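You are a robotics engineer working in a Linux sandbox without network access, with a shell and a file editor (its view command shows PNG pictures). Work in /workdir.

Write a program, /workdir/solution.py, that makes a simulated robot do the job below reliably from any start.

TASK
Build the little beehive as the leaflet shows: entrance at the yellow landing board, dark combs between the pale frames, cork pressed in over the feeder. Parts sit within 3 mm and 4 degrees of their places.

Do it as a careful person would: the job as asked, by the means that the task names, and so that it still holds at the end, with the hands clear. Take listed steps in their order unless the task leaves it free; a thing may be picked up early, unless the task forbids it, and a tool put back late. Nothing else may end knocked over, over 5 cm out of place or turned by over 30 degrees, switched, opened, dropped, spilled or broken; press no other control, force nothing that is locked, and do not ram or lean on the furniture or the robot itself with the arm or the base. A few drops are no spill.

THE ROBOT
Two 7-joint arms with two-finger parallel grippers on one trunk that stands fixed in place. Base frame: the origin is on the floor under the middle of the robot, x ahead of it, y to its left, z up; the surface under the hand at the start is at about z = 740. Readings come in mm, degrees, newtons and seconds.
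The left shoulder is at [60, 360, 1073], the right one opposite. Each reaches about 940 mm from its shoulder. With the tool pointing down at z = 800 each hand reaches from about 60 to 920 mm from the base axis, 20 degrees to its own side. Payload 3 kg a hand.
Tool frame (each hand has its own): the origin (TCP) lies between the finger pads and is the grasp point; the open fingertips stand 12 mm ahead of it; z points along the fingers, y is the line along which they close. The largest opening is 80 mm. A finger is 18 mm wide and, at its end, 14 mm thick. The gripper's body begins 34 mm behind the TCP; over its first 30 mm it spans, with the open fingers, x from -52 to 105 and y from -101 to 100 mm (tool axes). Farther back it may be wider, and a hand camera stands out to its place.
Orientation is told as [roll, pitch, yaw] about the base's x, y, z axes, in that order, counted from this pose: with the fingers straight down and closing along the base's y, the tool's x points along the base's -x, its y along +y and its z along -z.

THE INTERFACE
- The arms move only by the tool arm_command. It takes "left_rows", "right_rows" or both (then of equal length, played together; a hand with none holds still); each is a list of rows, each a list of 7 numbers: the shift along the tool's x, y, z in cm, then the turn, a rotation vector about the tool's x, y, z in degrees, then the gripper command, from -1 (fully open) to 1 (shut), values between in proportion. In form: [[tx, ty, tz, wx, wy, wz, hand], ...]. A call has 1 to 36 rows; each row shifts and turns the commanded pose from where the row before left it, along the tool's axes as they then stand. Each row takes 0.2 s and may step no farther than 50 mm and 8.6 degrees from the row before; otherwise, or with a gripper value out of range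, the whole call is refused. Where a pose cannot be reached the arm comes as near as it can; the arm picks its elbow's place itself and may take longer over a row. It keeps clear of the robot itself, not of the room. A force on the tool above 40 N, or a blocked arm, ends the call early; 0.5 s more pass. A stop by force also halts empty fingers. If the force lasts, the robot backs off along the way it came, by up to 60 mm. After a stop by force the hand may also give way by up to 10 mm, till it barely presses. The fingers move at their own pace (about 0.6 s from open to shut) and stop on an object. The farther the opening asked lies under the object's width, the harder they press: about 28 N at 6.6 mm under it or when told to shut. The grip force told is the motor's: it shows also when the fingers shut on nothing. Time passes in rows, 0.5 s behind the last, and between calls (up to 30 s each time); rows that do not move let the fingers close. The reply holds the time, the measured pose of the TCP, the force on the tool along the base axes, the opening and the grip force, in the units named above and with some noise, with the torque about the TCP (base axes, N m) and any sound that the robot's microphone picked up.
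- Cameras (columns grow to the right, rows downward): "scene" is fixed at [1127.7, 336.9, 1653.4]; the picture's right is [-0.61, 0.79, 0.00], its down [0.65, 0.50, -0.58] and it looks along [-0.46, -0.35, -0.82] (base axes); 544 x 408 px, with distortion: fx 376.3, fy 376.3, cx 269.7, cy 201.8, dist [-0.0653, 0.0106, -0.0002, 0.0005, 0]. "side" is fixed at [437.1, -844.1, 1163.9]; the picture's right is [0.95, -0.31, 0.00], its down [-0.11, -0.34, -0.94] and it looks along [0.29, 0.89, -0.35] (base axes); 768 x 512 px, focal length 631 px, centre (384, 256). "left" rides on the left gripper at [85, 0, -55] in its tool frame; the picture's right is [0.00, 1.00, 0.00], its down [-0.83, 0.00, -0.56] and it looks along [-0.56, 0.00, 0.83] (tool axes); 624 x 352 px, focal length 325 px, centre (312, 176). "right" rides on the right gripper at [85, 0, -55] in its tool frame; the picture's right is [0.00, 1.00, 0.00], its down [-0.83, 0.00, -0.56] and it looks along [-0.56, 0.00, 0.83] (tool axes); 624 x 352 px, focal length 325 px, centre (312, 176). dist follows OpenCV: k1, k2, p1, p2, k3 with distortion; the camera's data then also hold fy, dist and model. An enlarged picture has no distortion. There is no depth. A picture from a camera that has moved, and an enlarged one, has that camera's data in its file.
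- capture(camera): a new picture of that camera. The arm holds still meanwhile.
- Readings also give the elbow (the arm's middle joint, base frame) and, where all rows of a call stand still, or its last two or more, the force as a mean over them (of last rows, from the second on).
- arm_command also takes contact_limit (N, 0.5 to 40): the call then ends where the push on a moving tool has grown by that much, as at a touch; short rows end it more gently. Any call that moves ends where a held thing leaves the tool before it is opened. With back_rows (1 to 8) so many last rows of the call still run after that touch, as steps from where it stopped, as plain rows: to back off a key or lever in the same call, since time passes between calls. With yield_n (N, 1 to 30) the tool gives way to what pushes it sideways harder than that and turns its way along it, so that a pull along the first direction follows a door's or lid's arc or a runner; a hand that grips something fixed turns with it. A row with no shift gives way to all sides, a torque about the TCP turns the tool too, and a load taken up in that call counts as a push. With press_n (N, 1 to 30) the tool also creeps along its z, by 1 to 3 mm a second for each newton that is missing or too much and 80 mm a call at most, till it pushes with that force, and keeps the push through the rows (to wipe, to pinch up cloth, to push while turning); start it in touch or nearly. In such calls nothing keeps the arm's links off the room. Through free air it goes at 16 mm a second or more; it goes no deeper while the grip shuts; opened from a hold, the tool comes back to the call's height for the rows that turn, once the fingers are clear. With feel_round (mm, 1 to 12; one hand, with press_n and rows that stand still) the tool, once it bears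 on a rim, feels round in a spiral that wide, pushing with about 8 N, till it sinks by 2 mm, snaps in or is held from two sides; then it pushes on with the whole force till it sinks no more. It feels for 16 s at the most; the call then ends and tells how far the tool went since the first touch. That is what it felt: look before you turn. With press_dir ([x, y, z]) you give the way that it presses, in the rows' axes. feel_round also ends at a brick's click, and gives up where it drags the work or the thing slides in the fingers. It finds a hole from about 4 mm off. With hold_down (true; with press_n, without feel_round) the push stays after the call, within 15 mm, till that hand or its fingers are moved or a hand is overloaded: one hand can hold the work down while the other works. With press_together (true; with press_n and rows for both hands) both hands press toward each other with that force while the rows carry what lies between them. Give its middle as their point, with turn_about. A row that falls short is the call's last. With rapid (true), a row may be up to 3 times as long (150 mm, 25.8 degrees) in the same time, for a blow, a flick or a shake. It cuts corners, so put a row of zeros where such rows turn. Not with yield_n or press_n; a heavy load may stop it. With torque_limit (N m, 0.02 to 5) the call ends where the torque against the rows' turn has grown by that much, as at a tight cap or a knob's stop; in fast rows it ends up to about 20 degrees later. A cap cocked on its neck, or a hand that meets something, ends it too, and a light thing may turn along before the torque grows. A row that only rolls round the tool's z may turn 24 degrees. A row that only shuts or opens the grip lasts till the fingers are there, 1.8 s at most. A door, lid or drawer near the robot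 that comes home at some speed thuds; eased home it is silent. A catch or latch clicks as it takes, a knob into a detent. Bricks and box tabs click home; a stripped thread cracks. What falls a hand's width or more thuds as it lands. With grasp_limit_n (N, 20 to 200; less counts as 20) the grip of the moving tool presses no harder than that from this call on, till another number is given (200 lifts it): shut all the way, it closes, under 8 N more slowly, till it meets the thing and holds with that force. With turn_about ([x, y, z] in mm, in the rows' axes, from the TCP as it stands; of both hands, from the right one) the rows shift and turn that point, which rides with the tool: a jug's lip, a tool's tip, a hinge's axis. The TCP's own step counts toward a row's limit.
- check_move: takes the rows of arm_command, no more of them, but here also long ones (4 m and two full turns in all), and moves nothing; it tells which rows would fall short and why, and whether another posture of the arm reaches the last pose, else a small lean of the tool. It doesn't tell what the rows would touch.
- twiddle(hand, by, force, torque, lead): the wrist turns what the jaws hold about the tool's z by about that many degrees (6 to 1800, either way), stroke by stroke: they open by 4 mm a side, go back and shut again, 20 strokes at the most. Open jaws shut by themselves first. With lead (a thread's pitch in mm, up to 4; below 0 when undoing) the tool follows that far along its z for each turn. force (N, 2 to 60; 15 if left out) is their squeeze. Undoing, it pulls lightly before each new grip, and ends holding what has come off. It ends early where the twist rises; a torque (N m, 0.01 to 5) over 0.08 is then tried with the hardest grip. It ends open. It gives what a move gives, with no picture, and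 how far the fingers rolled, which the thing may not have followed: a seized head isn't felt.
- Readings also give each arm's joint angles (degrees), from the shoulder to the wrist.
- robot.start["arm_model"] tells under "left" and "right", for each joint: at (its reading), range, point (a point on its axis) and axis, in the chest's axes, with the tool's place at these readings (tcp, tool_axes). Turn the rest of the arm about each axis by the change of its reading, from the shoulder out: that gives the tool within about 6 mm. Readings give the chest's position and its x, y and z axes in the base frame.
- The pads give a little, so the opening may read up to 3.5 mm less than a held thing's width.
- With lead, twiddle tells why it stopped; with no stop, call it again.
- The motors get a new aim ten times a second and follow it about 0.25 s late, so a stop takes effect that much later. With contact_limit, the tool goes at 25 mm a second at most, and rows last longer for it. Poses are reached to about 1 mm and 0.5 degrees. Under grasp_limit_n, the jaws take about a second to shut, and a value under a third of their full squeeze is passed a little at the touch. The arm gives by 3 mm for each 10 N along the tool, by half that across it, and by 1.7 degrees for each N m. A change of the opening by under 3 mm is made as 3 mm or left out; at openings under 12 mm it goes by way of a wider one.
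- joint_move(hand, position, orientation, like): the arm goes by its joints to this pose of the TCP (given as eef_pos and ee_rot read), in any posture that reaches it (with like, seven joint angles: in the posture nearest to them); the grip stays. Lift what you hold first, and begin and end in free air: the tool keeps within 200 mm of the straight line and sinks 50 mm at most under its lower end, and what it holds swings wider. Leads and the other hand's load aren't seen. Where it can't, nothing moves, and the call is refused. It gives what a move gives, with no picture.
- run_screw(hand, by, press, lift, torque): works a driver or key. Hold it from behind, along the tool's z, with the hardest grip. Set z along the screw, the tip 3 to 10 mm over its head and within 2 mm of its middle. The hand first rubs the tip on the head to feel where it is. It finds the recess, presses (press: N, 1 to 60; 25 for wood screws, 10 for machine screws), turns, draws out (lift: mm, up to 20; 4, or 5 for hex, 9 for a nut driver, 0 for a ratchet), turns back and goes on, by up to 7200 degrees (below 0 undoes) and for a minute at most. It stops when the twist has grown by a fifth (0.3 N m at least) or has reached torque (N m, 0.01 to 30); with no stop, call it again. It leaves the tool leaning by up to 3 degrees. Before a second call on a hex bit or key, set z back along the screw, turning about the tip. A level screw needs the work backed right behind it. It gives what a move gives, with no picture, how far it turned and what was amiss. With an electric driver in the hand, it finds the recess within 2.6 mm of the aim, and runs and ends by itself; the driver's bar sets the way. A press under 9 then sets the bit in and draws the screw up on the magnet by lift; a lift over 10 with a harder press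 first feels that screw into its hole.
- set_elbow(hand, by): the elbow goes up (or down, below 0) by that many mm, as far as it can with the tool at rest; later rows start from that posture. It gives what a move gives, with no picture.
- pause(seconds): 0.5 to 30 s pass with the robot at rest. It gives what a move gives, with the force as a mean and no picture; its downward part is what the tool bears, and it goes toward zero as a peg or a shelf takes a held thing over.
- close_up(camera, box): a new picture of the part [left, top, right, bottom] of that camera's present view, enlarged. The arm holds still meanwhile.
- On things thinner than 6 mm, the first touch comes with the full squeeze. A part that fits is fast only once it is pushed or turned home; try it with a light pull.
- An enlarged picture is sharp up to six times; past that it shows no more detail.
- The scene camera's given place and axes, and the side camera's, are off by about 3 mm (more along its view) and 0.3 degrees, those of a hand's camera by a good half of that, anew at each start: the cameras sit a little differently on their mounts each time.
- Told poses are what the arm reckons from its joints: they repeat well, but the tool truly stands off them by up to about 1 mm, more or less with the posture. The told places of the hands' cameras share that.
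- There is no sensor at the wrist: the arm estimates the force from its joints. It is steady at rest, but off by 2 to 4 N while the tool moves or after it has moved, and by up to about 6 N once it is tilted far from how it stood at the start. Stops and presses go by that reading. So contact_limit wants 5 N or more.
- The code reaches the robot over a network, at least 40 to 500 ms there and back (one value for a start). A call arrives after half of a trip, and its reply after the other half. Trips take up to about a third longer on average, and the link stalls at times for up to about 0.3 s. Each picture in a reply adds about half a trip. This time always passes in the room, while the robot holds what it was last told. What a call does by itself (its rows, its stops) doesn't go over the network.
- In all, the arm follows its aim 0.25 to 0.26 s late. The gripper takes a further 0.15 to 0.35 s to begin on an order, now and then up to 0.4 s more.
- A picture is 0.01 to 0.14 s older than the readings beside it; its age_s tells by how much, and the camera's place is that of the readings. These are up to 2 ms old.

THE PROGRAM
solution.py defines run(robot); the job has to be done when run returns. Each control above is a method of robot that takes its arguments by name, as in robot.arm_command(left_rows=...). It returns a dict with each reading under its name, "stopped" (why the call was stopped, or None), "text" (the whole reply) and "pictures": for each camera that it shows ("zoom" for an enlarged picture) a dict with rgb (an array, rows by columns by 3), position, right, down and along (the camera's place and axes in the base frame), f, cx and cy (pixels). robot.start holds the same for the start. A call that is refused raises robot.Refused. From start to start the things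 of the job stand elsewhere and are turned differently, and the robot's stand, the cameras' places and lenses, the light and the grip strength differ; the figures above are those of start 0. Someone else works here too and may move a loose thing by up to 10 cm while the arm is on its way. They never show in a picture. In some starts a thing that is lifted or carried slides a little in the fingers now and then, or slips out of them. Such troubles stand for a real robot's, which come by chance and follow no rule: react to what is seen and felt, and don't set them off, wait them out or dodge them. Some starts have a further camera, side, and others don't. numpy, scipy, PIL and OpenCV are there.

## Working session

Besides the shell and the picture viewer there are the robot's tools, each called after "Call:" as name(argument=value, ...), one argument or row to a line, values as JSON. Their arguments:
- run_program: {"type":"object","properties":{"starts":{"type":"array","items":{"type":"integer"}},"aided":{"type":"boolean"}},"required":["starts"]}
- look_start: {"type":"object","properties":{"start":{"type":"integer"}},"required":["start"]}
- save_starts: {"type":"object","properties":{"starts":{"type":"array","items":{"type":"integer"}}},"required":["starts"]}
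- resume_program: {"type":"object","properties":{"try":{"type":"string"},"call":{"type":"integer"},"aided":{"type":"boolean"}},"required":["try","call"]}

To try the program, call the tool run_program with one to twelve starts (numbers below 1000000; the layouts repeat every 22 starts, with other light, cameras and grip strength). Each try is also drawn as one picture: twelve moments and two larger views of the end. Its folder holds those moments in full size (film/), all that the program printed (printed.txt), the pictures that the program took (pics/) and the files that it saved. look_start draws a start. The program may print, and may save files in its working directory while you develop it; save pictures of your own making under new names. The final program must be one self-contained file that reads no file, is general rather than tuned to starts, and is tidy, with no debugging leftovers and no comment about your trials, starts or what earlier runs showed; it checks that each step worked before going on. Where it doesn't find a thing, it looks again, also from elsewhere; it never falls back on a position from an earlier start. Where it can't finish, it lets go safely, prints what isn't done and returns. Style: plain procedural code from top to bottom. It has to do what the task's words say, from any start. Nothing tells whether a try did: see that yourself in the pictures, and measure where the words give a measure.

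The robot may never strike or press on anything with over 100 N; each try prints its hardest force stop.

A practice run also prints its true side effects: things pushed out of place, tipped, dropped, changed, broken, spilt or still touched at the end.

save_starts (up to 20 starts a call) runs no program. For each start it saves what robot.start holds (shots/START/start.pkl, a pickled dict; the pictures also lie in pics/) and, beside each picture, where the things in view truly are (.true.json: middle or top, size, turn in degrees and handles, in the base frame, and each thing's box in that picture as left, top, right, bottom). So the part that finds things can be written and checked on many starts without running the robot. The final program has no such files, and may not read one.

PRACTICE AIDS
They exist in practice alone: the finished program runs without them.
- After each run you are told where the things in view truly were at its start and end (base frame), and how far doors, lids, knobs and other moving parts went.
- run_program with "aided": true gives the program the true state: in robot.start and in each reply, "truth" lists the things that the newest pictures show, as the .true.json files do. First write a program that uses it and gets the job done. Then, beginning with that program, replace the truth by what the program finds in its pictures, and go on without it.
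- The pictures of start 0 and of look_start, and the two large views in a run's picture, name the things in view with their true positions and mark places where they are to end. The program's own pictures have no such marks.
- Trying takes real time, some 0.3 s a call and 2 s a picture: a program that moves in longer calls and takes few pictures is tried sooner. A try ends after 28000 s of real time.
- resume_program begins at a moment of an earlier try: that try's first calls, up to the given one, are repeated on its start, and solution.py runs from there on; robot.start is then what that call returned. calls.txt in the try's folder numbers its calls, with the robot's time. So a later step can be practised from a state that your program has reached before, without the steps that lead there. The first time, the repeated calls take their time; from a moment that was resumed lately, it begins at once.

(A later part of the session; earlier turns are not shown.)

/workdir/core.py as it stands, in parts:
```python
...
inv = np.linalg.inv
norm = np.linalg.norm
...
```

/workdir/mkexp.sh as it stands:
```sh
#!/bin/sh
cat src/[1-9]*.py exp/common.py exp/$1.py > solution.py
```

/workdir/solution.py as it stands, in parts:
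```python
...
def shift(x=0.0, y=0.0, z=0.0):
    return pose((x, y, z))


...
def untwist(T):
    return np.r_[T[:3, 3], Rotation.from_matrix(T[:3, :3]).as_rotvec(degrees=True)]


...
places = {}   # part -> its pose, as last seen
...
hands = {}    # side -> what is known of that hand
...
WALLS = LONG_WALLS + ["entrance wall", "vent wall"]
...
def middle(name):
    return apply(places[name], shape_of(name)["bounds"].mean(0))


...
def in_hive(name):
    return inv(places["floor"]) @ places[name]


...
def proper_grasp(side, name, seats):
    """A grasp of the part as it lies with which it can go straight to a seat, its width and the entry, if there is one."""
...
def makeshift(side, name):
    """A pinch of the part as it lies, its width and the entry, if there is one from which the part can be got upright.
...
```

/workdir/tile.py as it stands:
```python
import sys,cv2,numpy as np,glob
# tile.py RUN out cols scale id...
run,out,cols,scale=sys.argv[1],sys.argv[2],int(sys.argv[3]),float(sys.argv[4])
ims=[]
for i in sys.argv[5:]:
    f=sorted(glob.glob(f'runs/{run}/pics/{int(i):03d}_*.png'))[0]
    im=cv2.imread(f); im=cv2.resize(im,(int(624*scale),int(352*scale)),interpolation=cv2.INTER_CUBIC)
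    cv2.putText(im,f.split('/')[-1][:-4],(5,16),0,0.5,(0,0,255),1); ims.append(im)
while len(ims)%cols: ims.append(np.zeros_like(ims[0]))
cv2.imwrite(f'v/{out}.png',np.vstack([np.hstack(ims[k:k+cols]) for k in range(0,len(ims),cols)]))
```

```bash
cd /workdir && python3 tile.py 073_start111 t111 2 1.0 70 72 74 85 87 89 && ls runs/073_start111/pics | grep png | tr '\n' ' ' | cut -c1-1500; awk 'NR>=140' runs/073_start111/calls.txt | awk '{print $4}' | uniq -c | awk '{printf "%s%s ", $1, substr($2,1,3)}'
```

```text
1cap 1arm 1joi 1che 7arm 1cap 1arm 1cap 1arm 1cap 1arm 1joi 1che 7arm 1cap 1arm 1cap 1arm 1cap 1arm 1joi 1che 7arm 1cap 1arm 1cap 1arm 1cap 1arm 1joi 1che 7arm 1cap 1arm 1cap 1arm 1cap 1arm 1joi 1che 7arm 1cap 1arm 1cap 1arm 1cap 1arm 1joi 1che 7arm 1cap 1arm 1cap 1arm 1cap 1arm 1joi 1che 7arm 1cap 1arm 1cap 1arm 1cap 1arm 1joi 1che 7arm 1cap 1arm 1cap 1arm 1cap 1arm 1joi 1che 7arm 1cap 1arm 1cap 1arm 1cap 1arm 1joi 1che 7arm 1cap 1arm 1cap 1arm 1cap 1arm 1joi 1che 7arm 1cap 1arm 1cap 1arm 1cap 1arm 1joi 1che 7arm 1cap 1arm 1cap 1arm 1cap 1arm 1joi 1che 7arm 1cap 1arm 1cap 1arm 1cap 1arm 1joi 1che 7arm 1cap 1arm 1cap 1arm 1cap 1arm 1joi 1che 7arm 1cap 1arm 1cap 1arm 1cap 1arm 1joi 1che 7arm 1cap 1arm 1cap 1arm 1cap 1arm 1joi 1che 7arm 1cap 1arm 1cap 1arm 1cap 1arm 1joi 1che 7arm 1cap 1arm 1cap 1arm 1cap 1arm 1joi 1che 7arm 1cap 1arm 1cap 1arm 1cap 1arm 1joi 1che 7arm 1cap 1arm 1cap 1arm 1cap 1arm 1joi 1che 6arm Traceback (most recent call last):
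  File "/workdir/tile.py", line 6, in <module>
    f=sorted(glob.glob(f'runs/{run}/pics/{int(i):03d}_*.png'))[0]
      ~~~~~~~~~~~~~~~~~~~~~~~~~~~~~~~~~~~~~~~~~~~~~~~~~~~~~~~~^^^
IndexError: list index out of range
```

View /workdir/v/t111.png

```text
The path /workdir/v/t111.png does not exist. Please provide a valid path.
```

```bash
cd /workdir && ls runs/073_start111/pics | grep png | tr '\n' ' ' | cut -c1-900
```

```text
000_left.png 000_right.png 000_scene.png 000_side.png 004_right.png 006_right.png 010_left.png 013_left.png 016_left.png 018_left.png 021_left.png 023_left.png 026_left.png 028_left.png 042_left.png 044_left.png 053_left.png 056_left.png 058_left.png 061_left.png 065_right.png 068_right.png 070_right.png 073_right.png 077_left.png 079_left.png 090_left.png 092_left.png 094_left.png 107_left.png 109_left.png 112_left.png 125_left.png 127_left.png 129_left.png 142_left.png 144_left.png 146_left.png 149_zoom.png 151_zoom.png 153_zoom.png 165_left.png 167_left.png 170_left.png 182_left.png 184_left.png 187_left.png 199_left.png 201_left.png 203_left.png 215_left.png 217_left.png 219_left.png 231_left.png 233_left.png 235_left.png 247_left.png 249_left.png 251_left.png 263_left.png 265_left.png 267_left.png 279_left.png 281_left.png 283_left.png 295_left.png 297_left.png 299_left.png 311_left
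```

```bash
cd /workdir && python3 tile.py 073_start111 t111 2 1.0 79 90 92 94 149 151 153 167
```

```text
(no output)
```

View /workdir/v/t111.png

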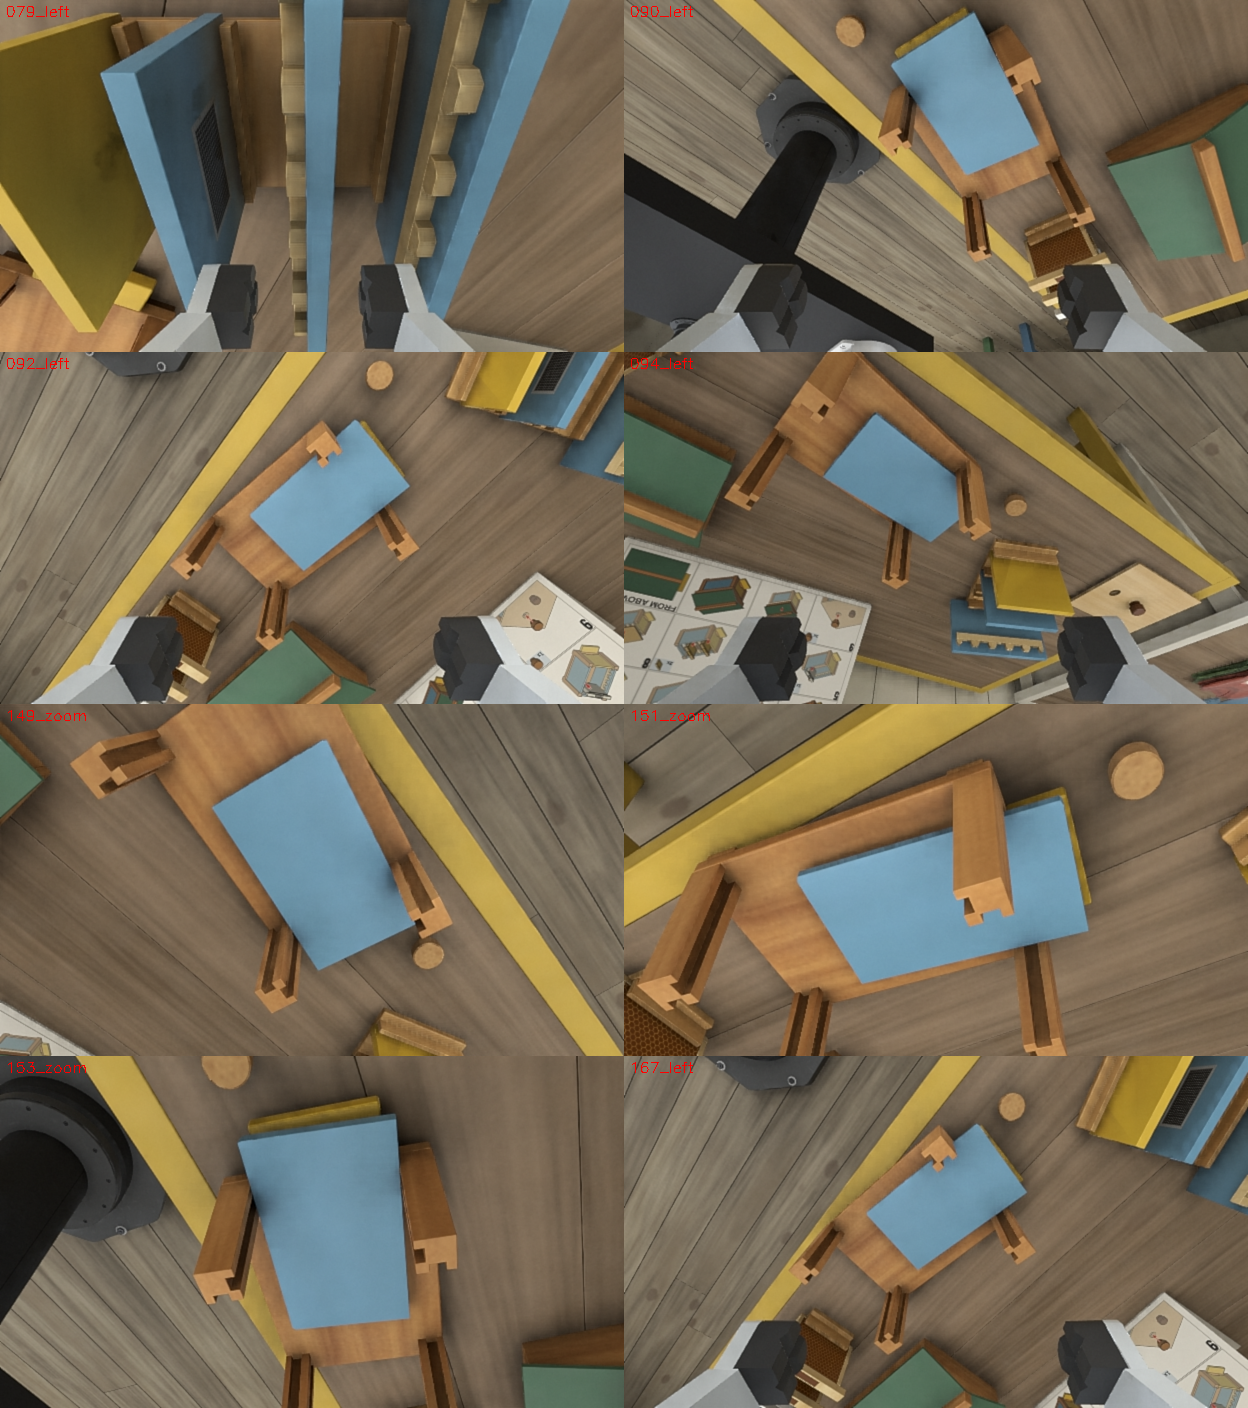

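```bash
cd /workdir && for r in 019 027 032 044 045 046 047 048 063 073; do for d in runs/${r}_start*; do [ -f $d/printed.txt ] && grep -h -E "slipped|Stopped" $d/printed.txt | sed "s|^|$(basename $d) |"; done; done | cut -c1-120; ls runs/048_start92/pics | grep png | tr '\n' ' ' | cut -c1-700; cat exp/loopbody.py exp/common.py
```

```text
019_start52 Setback: the cover slipped out of the fingers
019_start52 Setback: the vent wall slipped out of the fingers
019_start52 Setback: the comb 2 slipped out of the fingers
019_start52 Stopped: the cork is not to be found
019_start53 Setback: the cover slipped out of the fingers
019_start53 Setback: the long wall 2 slipped out of the fingers
019_start53 Stopped: the long wall 2 is not to be found
019_start55 Setback: the vent wall slipped out of the fingers
019_start55 Setback: the comb 2 slipped out of the fingers
019_start55 Stopped: the comb 2 is not to be found
019_start58 Stopped: the cork is not to be found
019_start60 Setback: the pale frame 2 slipped out of the fingers
019_start60 Stopped: the pale frame 2 is not to be found
027_start66 Setback: the vent wall slipped out of the fingers
027_start66 Stopped: the vent wall lies where it cannot be taken
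032_start69 Setback: the roof slipped out of the fingers
032_start69 Setback: the roof slipped out of the fingers
044_start75 Setback: the roof slipped out of the fingers
044_start75 Stopped: the cork lies where it cannot be taken
045_start66 Setback: the cork slipped out of the fingers
045_start66 Stopped: the cork is not to be found
046_start66 Stopped: the cork lies where it cannot be taken
047_start76 Setback: the pale frame 2 slipped out of the fingers
047_start77 Setback: the cover slipped out of the fingers
047_start77 Setback: the pale frame 2 slipped out of the fingers
047_start83 Setback: the cover slipped out of the fingers
047_start83 Setback: the long wall 1 slipped out of the fingers
047_start84 Setback: the cover slipped out of the fingers
047_start84 Setback: the cover slipped out of the fingers
047_start84 Setback: the cover slipped out of the fingers
048_start90 Setback: the comb 2 slipped out of the fingers
048_start92 Setback: the long wall 1 slipped out of the fingers
048_start92 Stopped: the long wall 1 lies where it cannot be taken
048_start94 Setback: the entrance wall slipped out of the fingers
048_start94 Setback: the roof slipped out of the fingers
048_start95 Setback: the comb 2 slipped out of the fingers
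048_start95 Setback: the comb 2 slipped out of the fingers
048_start97 Setback: the pale frame 2 slipped out of the fingers
063_start100 Setback: the cover slipped out of the fingers
063_start101 Setback: the comb 1 slipped out of the fingers
063_start106 Setback: the roof slipped out of the fingers
063_start107 Stopped: not found: roof, feeder, comb 1, comb 2, pale frame 1, pale frame 2
063_start108 Setback: the comb 2 slipped out of the fingers
073_start111 Setback: the long wall 2 slipped out of the fingers
073_start111 Stopped: the long wall 2 could not be got back
073_start113 Setback: the long wall 1 slipped out of the fingers
073_start113 Setback: the feeder slipped out of the fingers
073_start113 Setback: the roof slipped out of the fingers
073_start114 Setback: the pale frame 1 slipped out of the fingers
073_start116 Setback: the pale frame 2 slipped out of the fingers
073_start117 Setback: the comb 1 slipped out of the fingers
073_start117 Setback: the comb 1 slipped out of the fingers
073_start119 Setback: the comb 2 slipped out of the fingers
000_left.png 000_right.png 000_scene.png 000_side.png 004_right.png 006_right.png 010_left.png 013_left.png 016_left.png 019_left.png 022_left.png 025_left.png 028_left.png 030_left.png 045_left.png 047_left.png 057_left.png 059_left.png 062_left.png 064_left.png 068_right.png 071_right.png 073_right.png 076_right.png 079_left.png 082_left.png 089_left.png 090_zoom.png 092_left.png 093_zoom.png 102_left.png 103_zoom.png 109_left.png 110_zoom.png 112_left.png 114_left.png 131_left.png 134_left.png 136_left.png 163_left.png 165_left.png 168_left.png 170_zoom.png 173_zoom.png 175_zoom.png 201_left.png 204_left.png 206_left.png 208_zoom.png 211_zoom.png 213_zoom.png 239_left.png 241_left.png 243
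CASES, PICS = [], {}
_view_of, _search_loose = view_of, search_loose


def view_of(picture, side):
    v = _view_of(picture, side)
    v["rgb"] = picture["rgb"]
    return v


def keep_cases(robot):
    global search_loose

    def search_loose(name, views, target, guesses):
        T, merit = _search_loose(name, views, target, guesses)
        t = robot.log[-1][1].get("truth", [])
        t = t["things"] if isinstance(t, dict) else t
        key = {"comb": "comb", "pale frame": "foundation", "feeder": "feeder"}.get(kind(name), kind(name))
        c = apply(T, shape_of(name)["bounds"].mean(0))
        t = sorted([{k: v for k, v in x.items() if k != "box"} for x in t if key in x["name"]], key=lambda x: norm(c - x["centre"]))
        print(f"#{CALLS[0]} TRUE locate", [(x["centre"], x.get("tilt"), x.get("yaw")) for x in t[:1]], "est", c.round(0), round(float(angle_of(T[2, 2]))))
        CASES.append({"name": name, "target": target, "guesses": guesses, "T": T, "merit": merit, "truth": t, "call": CALLS[0], "snap": snapshot(),
                      "views": [{**{k: v for k, v in view.items() if k not in ("image", "lines", "tints", "rgb")},
                                 "png": cv2.imencode(".png", view["rgb"])[1]} for view in views]})
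        return T, merit


def _run(robot):
    import pickle
    sn = pickle.load(open(f"/workdir/runs/{RUN}/snaps.pkl", "rb"))
    snap = [x for (tag, c), x in sn.items() if c == CALL][-1][-1]
    for k in ("places", "built", "waited", "hands", "astray"):
        globals()[k].update(snap[k])
    note(robot.start)
    CALLS[0] = CALL
    keep_cases(robot)
    dice = np.random.default_rng(SEED)
    step, side, name, seats = [s for s in steps() if s[2] == PART][0]
    home = places[name].copy()

    def get(robot, side, name, seats):
        bring(robot, side, name, seats)
        raise StopIteration(side)
    try:
        for k in range(COUNT + 1):
            try:
                attempt(robot, get, side, name, seats)
                print("SEATED")
                break
            except StopIteration as got:
                holder = got.value
            print(f"#{CALLS[0]} GOT {k} Setback")
            if k == COUNT:
                break
            share = dice.choice([0, 0, 1]) * dice.uniform(0, 0.6) if name != "cork" else dice.uniform(0, 1)
            goal = shift(*share * (places["floor"] @ seats[0] - home)[:3, 3] * (1, 1, 0)) @ home
            if name == "cork":
                goal[0, 3] = max(goal[0, 3], 650)
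            up = dice.uniform(60, 130) if share == 0 else 145
            T = carry(holder, shift(*dice.normal(0, 4, 2), up) @ goal @ pose((0, 0, 0), *dice.normal(0, 14 if name == "cork" else 4, 2)))
            try:
                travel(robot, holder, T)
                hands[holder]["holds"] = None
                set_opening(robot, holder, hands[holder]["opening"] + 24)
                print(f"#{CALLS[0]} INJECT {name}", T[:3, 3].round(0))
            except Setback as e:
                print("Setback:", e)
            astray.add(name)
        if hands[holder]["holds"]:
            attempt(robot, step, holder, name, seats)
        print("DONE")
    except GiveUp as e:
        print("Stopped:", e)
    finally:
        pickle.dump(CASES[:36], open("cases.pkl", "wb"))
def begin(robot):
    for side in SIGN:
        hands[side] = {"mount": np.zeros(6), "gain": np.ones(3), "calibrated": True, "failed": [], "grip": -1.0, "holds": None,
                       "arm": arm_of(__import__("pickle").load(open("/workdir/runs/032_start68/replies.pkl", "rb"))[0], side)}
    note(robot.start)
    for side, hand in hands.items():
        hand["aim"] = hand["tool"]
        hand["grip"] = float(np.clip(1 - hand["opening"] / 40, -1, 1))


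def truth(robot, name, cam="scene"):
    r = robot.capture(camera=cam)
    t = r["truth"]
    t = t["things"] if isinstance(t, dict) else t
    out = [x for x in t if x["name"] == name]
    print("TRUTH", [{k: v for k, v in x.items() if k != "box"} for x in out])
    return out[0] if out else None
```

```bash
cd /workdir && python3 tile.py 048_start92 t92 2 1.0 163 165 170 173 && grep -n "def relief" -A32 src/3_vision.py && grep -n "def search_loose" -B60 -A45 src/3_vision.py
```

```text
303:def relief(ignore, margin):
304-    """A map of how high the table and the known parts stand, each widened by the margin."""
305-    chart = np.zeros((800, 550), np.float32)
306-    for block in sorted([grid(TABLE_X, TABLE_Y, [TABLE])] + blocks(ignore), key=lambda block: block[:, 2].max()):
307-        cv2.fillConvexPoly(chart, cv2.convexHull(map_cells(block)), float(block[:, 2].max()))
308-    return cv2.dilate(chart, cv2.getStructuringElement(cv2.MORPH_ELLIPSE, (margin + 1, margin + 1)))
309-
310-
311-def height_over(chart, points):
312-    cells = map_cells(points)
313-    return points[..., 2] - chart[cells[..., 1], cells[..., 0]]
314-
315-
316-def backdrop(view, name):
317-    """Draws the table and the other known parts. Gives each pixel's depth, and the colour that is to be expected there."""
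318-    rows, columns = view["image"].shape[:2]
319-    rays = np.c_[(grid(np.arange(0.5, rows, 2), np.arange(0.5, columns, 2))[:, ::-1] - view["centre"]) / view["f"],
320-                 np.ones(rows * columns // 4)]
321-    depths, colours = np.full(len(rays), 3000.0), np.zeros((len(rays), 3))
322-    for other, place in {**places, "table": np.eye(4)}.items():
323-        model, eye = shape_of(other), inv(place) @ camera(view)
324-        ways = rays @ eye[:3, :3].T
325-        near = np.flatnonzero(first_hits(eye[:3, 3], ways, [box(*model["bounds"].T)["planes"]])[0] < depths * (other != name))
326-        lengths, which, _ = first_hits(eye[:3, 3], ways[near], model["solids"])
327-        nearer = lengths < depths[near]
328-        depths[near[nearer]], colours[near[nearer]] = lengths[nearer], model["paints"][which[nearer]]
329-    for place, solids in view["blockers"]:
330-        eye = inv(place) @ camera(view)
331-        depths = np.minimum(depths, first_hits(eye[:3, 3], rays @ eye[:3, :3].T, solids)[0])
332-    return (values.reshape(rows // 2, columns // 2, -1).repeat(2, 0).repeat(2, 1) for values in (depths, colours))
333-
334-
335-def evidence_in(view, name):
347-
348-
349-def skin_match(skin, views, evidence, poses):
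350-    """For each pose, how much the pictures speak for the part's being there, and how much of it they show."""
351-    points, normals, which = skin
352-    matched, shown = 0, 1e-6
353-    for view, (chart, depths) in zip(views, evidence):
354-        to_camera = inv(camera(view)) @ poses
355-        seen = apply(to_camera, points)
356-        rows, columns, inside = nearest_pixels(view, pixels(view, seen))
357-        eyes = -np.einsum("nij,ni->nj", to_camera[:, :3, :3], to_camera[:, :3, 3])
358-        areas = np.maximum(0, eyes @ normals.T - (points * normals).sum(1)) / norm(eyes, axis=1, keepdims=True)
359-        areas *= inside & (seen[..., 2] < depths[rows, columns] + 4)
360-        matched += (areas * chart[which, rows, columns]).mean(1)
361-        shown += areas.mean(1)
362-    return matched / len(views), shown / len(views)
363-
364-
365-def climb(rate, poses, centre, sizes, dice):
366-    """Improves each pose by random steps of the given sizes. Gives the poses, the best first."""
367-    for size in sizes:
368-        steps = dice.normal(size=(len(poses), 14, 6)) * size * dice.choice([0.3, 1], (len(poses), 14, 6))
369-        steps[:, 0] = 0
370-        tried = poses[:, None] @ shift(*centre) @ twist(steps) @ shift(*-centre)
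371-        rates = rate(tried.reshape(-1, 4, 4)).reshape(len(poses), -1)
372-        poses = tried[np.arange(len(poses)), rates.argmax(1)]
373-    return poses[np.argsort(-rates.max(1))]
374-
375-
376-def distinct(poses, centre, count, distance, angle):
377-    """The first few of the poses that differ from each other."""
378-    kept = []
379-    for T in poses:
380-        if len(kept) < count and not any(norm(apply(T, centre) - apply(K, centre)) < distance and apart(T, K)[1] <= angle
381-                                         for K in kept):
382-            kept.append(T)
383-    return kept
384-
385-
386-def overlap(name, T):
387-    """The share of a part's edge points that lie well within the table, or within parts that have no room for it."""
388-    points = apply(T, shape_of(name)["points"])
389-    return np.mean((gap(points, [name, *STANDS, *["cover"] * (name == "cork")]) < -2) | (points[:, 2] < TABLE - 2.5))
390-
391-
392-def stood(name, T, up):
393-    """The pose next to T in which the part stands on the table with its axis up pointing upward."""
394-    model = shape_of(name)
395-    centre = apply(T, model["bounds"].mean(0))
396-    tip = Rotation.align_vectors([(0, 0, 1)], [T[:3, :3] @ up])[0].as_rotvec(degrees=True)
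397-    T = shift(*centre) @ turns(tip) @ shift(*-centre) @ T
398-    return shift(z=TABLE - apply(T, np.concatenate(model["corners"]))[:, 2].min()) @ T
399-
400-
401-def odds_of(name, T):
402-    """How credible a pose is before the pictures are asked: less if it is upside down, or if the fingers have felt otherwise."""
403-    felt = sum(np.all(np.less(apart(T, wrong), (30, 25))) for other, wrong in mistaken if other == name)
404-    return 0.6 ** (felt + (T[2, 2] < -0.7 and name != "cork"))
405-
406-
407:def search_loose(name, views, target, guesses):
408-    """Looks in several pictures of a place for a part that may lie anyhow. Gives its pose and the match's merit."""
409-    dice, model = np.random.default_rng(0), shape_of(name)
410-    centre, size = model["bounds"].mean(0), np.ptp(model["bounds"], axis=0)
411-    skin, evidence = skin_of(model, dice), [evidence_in(view, name) for view in views]
412-    ground, supports = relief([name, *STANDS], 0), relief([name], 10)
413-
414-    def rate(poses, count):
415-        sunk = np.mean(height_over(ground, apply(poses, skin[0][:40])) < -12, axis=1)
416-        remote = np.maximum(0, norm(apply(poses, centre[None])[:, 0, :2] - target, axis=1) / 180 - 1)
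417-        return skin_match([trait[:count] for trait in skin], views, evidence, poses)[0] - 0.05 * (sunk + remote)
418-
419-    def judge(guess, reaches):
420-        T, share = fit(name, guess, views, LOOSE, reaches)
421-        matched, shown = np.ravel(skin_match(skin, views, evidence, T[None]))
422-        share *= matched > 0.005 and height_over(supports, apply(T, skin[0])).min() < 15
423-        score = share ** 2 * max(0, matched) * (1 - overlap(name, T)) ** 4 * odds_of(name, T)
424-        trace("option", T, share, matched, shown, overlap(name, T), 100 * score)
425-        return score, T, share
426-
427-    options = [judge(guess, (8, 6, 4, 3, 2, 1.5)) for guess in guesses]
428-    score, T, share = max(options, key=lambda option: option[0])
429-    if (share > 0.8 and score > 0.012 and overlap(name, T) == 0 and odds_of(name, T) == 1
430-            and min(apart(T, guess)[0] for guess in guesses) < 5):
431-        return T, share
432-
433-    seeds = grid(np.arange(TABLE_X[0] - 20, 1100, 7), np.arange(*TABLE_Y, 7), np.arange(TABLE + 6, TABLE + 200, 8))
434-    seeds, chance = seeds[height_over(ground, seeds) > 0], 0
435-    for view, (chart, depths) in zip(views, evidence):
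436-        seen = apply(inv(camera(view)), seeds)
437-        rows, columns, inside = nearest_pixels(view, pixels(view, seen))
438-        chance += cv2.blur(chart.max(0), (7, 7))[rows, columns] * inside * (seen[:, 2] < depths[rows, columns])
439-    chance = np.exp(5 * chance - norm(seeds[:, :2] - target, axis=1) / 60)
440-    seeds = seeds[dice.choice(len(seeds), 600, p=chance / chance.sum())]
441-    poses = shifts(seeds) @ turns(Rotation.random(len(seeds), dice).as_rotvec(degrees=True)) @ shift(*-centre)
442-    stride = np.r_[np.full(3, size.max() / 100), 1, 1, 1]
443-    poses = climb(lambda poses: rate(poses, 50), poses, centre, np.outer([40, 40, 30, 30, 20, 20, 15, 15], stride), dice)
444-    poses = climb(lambda poses: rate(poses, 120), poses[:150], centre, np.outer([20, 15, 15, 10, 10, 7, 7, 5], stride), dice)
445-
446-    quarter_turns = turns(Rotation.create_group("O").as_rotvec(degrees=True))
447-    alike = [shift(*centre) @ turn @ shift(*-centre) for turn in quarter_turns if abs(abs(turn[:3, :3]) @ size - size).max() < 35]
448-    poses = np.array([T @ turn for T in distinct(poses, centre, 6, 0.3 * size.max(), 30) for turn in alike] * 2 + guesses)
449-    poses = climb(lambda poses: rate(poses, 240), poses, centre, np.outer([8, 8, 5, 5, 4, 3, 3, 2, 2, 1], stride), dice)
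450-
451-    options += [judge(guess, (8, 6, 4, 3, 2, 1.5)) for guess in distinct(poses, centre, 14, 8, 12)]
452-    if name == "cork":      # which rests on an end, on its rim, or on rim and shaft
```

View /workdir/v/t92.png

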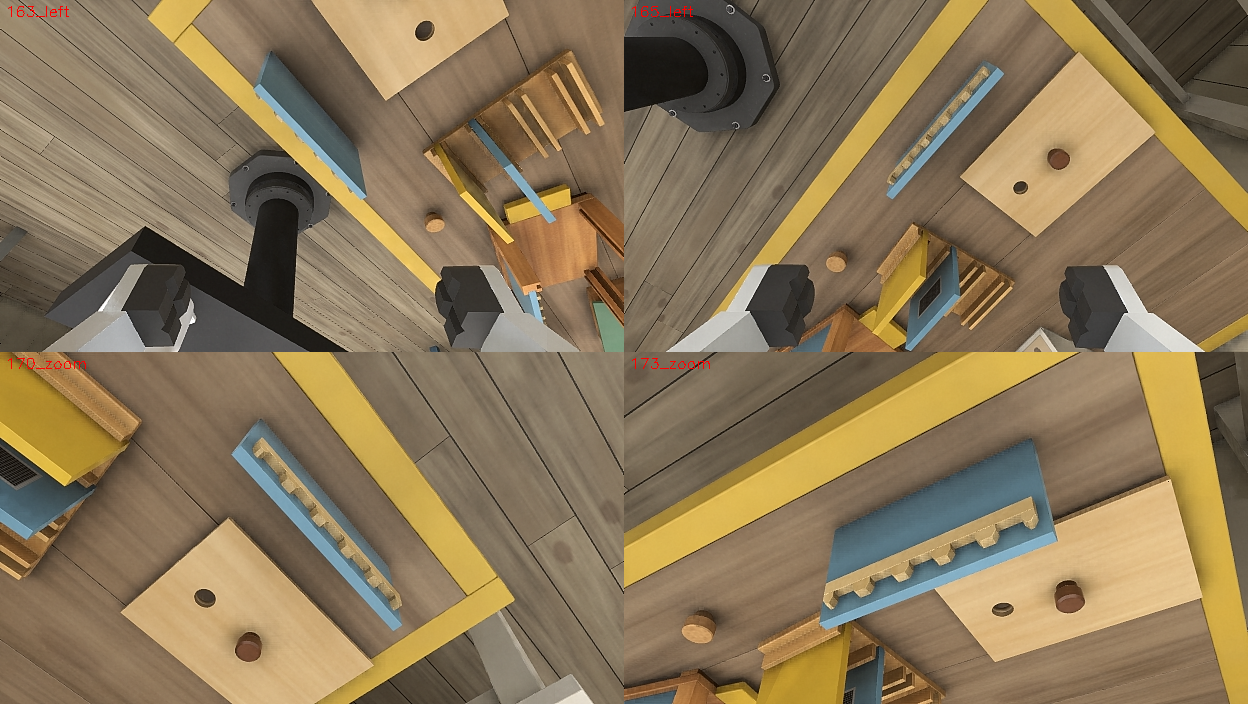

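```bash
cd /workdir && cat exp/drops.py; cat rec.sh; cat lg.sh; cat build.sh; cat exp/away.py | head -60
```

```text
_whole = _run


def _run(robot):
    dice = np.random.default_rng(int(robot.start["pictures"]["scene"]["rgb"].astype(int).sum()))
    for group in (WALLS, FRAMES, ["cover", "cork", "roof"]):
        INJECT[group[dice.integers(len(group))]] = int(dice.integers(9, 26))
    print("PLAN", INJECT)
    _whole(robot)
#!/bin/sh
grep -E "PLAN|INJECT|Setback|RECOVER|Stopped|Traceback|Error|locate|proper|makeshift|ways|slide|nudge|hindrance|neighbour|refused|not back| seat " runs/$1/printed.txt | sed -E 's/(ways [0-9.]*) .*/\1/; s/ +/ /g; s/\. / /g' | awk -v f=${2:-0} '{n=substr($1,2)+0; if (n>=f) on=1; if (on) print}' | grep -v " seat " | cut -c1-${3:-170}
#!/bin/sh
# lg.sh RUN from to
grep -v " option " runs/$1/printed.txt | sed -E 's/ +/ /g; s/\. / /g; s/ t[0-9.]+ / /; s/\[ /[/g; s/ \]/]/g' | awk -v f=$2 -v t=$3 '{s=$1; if (substr(s,1,1)=="#") n=substr(s,2)+0; if (n>=f && n<=t && NF>0) print}' | cut -c1-${4:-175}
cat src/[1-9]*.py > solution.py; python3 -c "import solution"
_steps_attempt = attempt
AWAY = {}


def push_away(robot, offset):
    global plan_drag
    was, keep = places["floor"], plan_drag
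    start = np.r_[was[:2, 3], heading(was)]
    way = start + np.array(offset) * np.linspace(0, 1, 13)[1:, None]
    poses = twist(np.c_[way[:, :2], np.full(12, TABLE), np.zeros((12, 2)), way[:, 2]])
    outline = shape_of("floor")["points"]
    outline = outline[outline[:, 2] < 20][::3] * (1, 1, 0) + (0, 0, 15)
    room = gap(apply(poses, outline), ["floor", *built]).min(1)
    poses = poses[np.cumprod(room > 6) > 0]
    print("AWAY", offset, len(poses))
    plan_drag = lambda ignore: (poses, 50)
    side = "left" if poses[-1][1, 3] > 0 else "right"
    stand_back(robot, OTHER[side])
    draw_near(robot, side, "floor")
    plan_drag = keep
    stand_back(robot, side)
    print("AWAY now", places["floor"][:3, 3], heading(places["floor"]), overreach(places["floor"]))
    move_hive(was)


def attempt(robot, step, side, name, seats=()):
    if seats and len(built) in AWAY:
        push_away(robot, AWAY.pop(len(built)))
    return _steps_attempt(robot, step, side, name, seats)


_plain = _run


def _run(robot):
    k = int(abs(robot.start["left_eef_pos"][0]) * 10) % 2
    AWAY.update([{0: (85, 0, 8), 1: (70, -40, 0), 4: (60, 60, -10), 9: (80, -30, 10), 11: (70, 30, 0)},
                 {0: (50, -70, 0), 2: (80, 30, 12), 7: (75, -20, 0), 10: (65, -45, -8)}][k])
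    print("PLAN", AWAY)
    _plain(robot)
```

```bash
cd /workdir
cat > exp/inhive.py <<'EOF'
_follow, _locate, _plain = follow, locate, _run
PLAN = {}


def follow(robot, side, path, **options):
    name = hands[side]["holds"]
    if name in WALLS and len(built) == PLAN.get("built") and norm(path[-1][:2, 3] - places["floor"][:2, 3]) < 110 and len(path) > 6:
        far = np.array([norm((T - path[-1])[:2, 3]) for T in path])
        INJECT[name] = max(1, int(np.argmax(far <= PLAN["within"])) - 1)
        print("PLAN", PLAN, INJECT, len(path))
        PLAN.clear()
        PLAN["done"] = True
    return _follow(robot, side, path, **options)


def locate(robot, side, name, seats=()):
    side = _locate(robot, side, name, seats)
    if PLAN.get("done"):
        print("LIES", name, "in hive", untwist(inv(places["floor"]) @ shift(*middle(name)))[:3].round(0), "axes", in_hive(name)[:3, :3].T.round(2).tolist())
        print("WAYS", bool(proper_grasp(side, name, seats)), bool(makeshift(side, name)))
        raise SystemExit
    return side


def _run(robot):
    dice = np.random.default_rng(int(robot.start["pictures"]["scene"]["rgb"].astype(int).sum()))
    PLAN.update(built=int(dice.choice(WHICH)), within=dice.uniform(0, 190))
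    try:
        _plain(robot)
    except SystemExit:
        pass


WHICH = [0, 0, 1]
EOF
sh mkexp.sh inhive && python3 -c "import solution"
```

```text
(no output)
```

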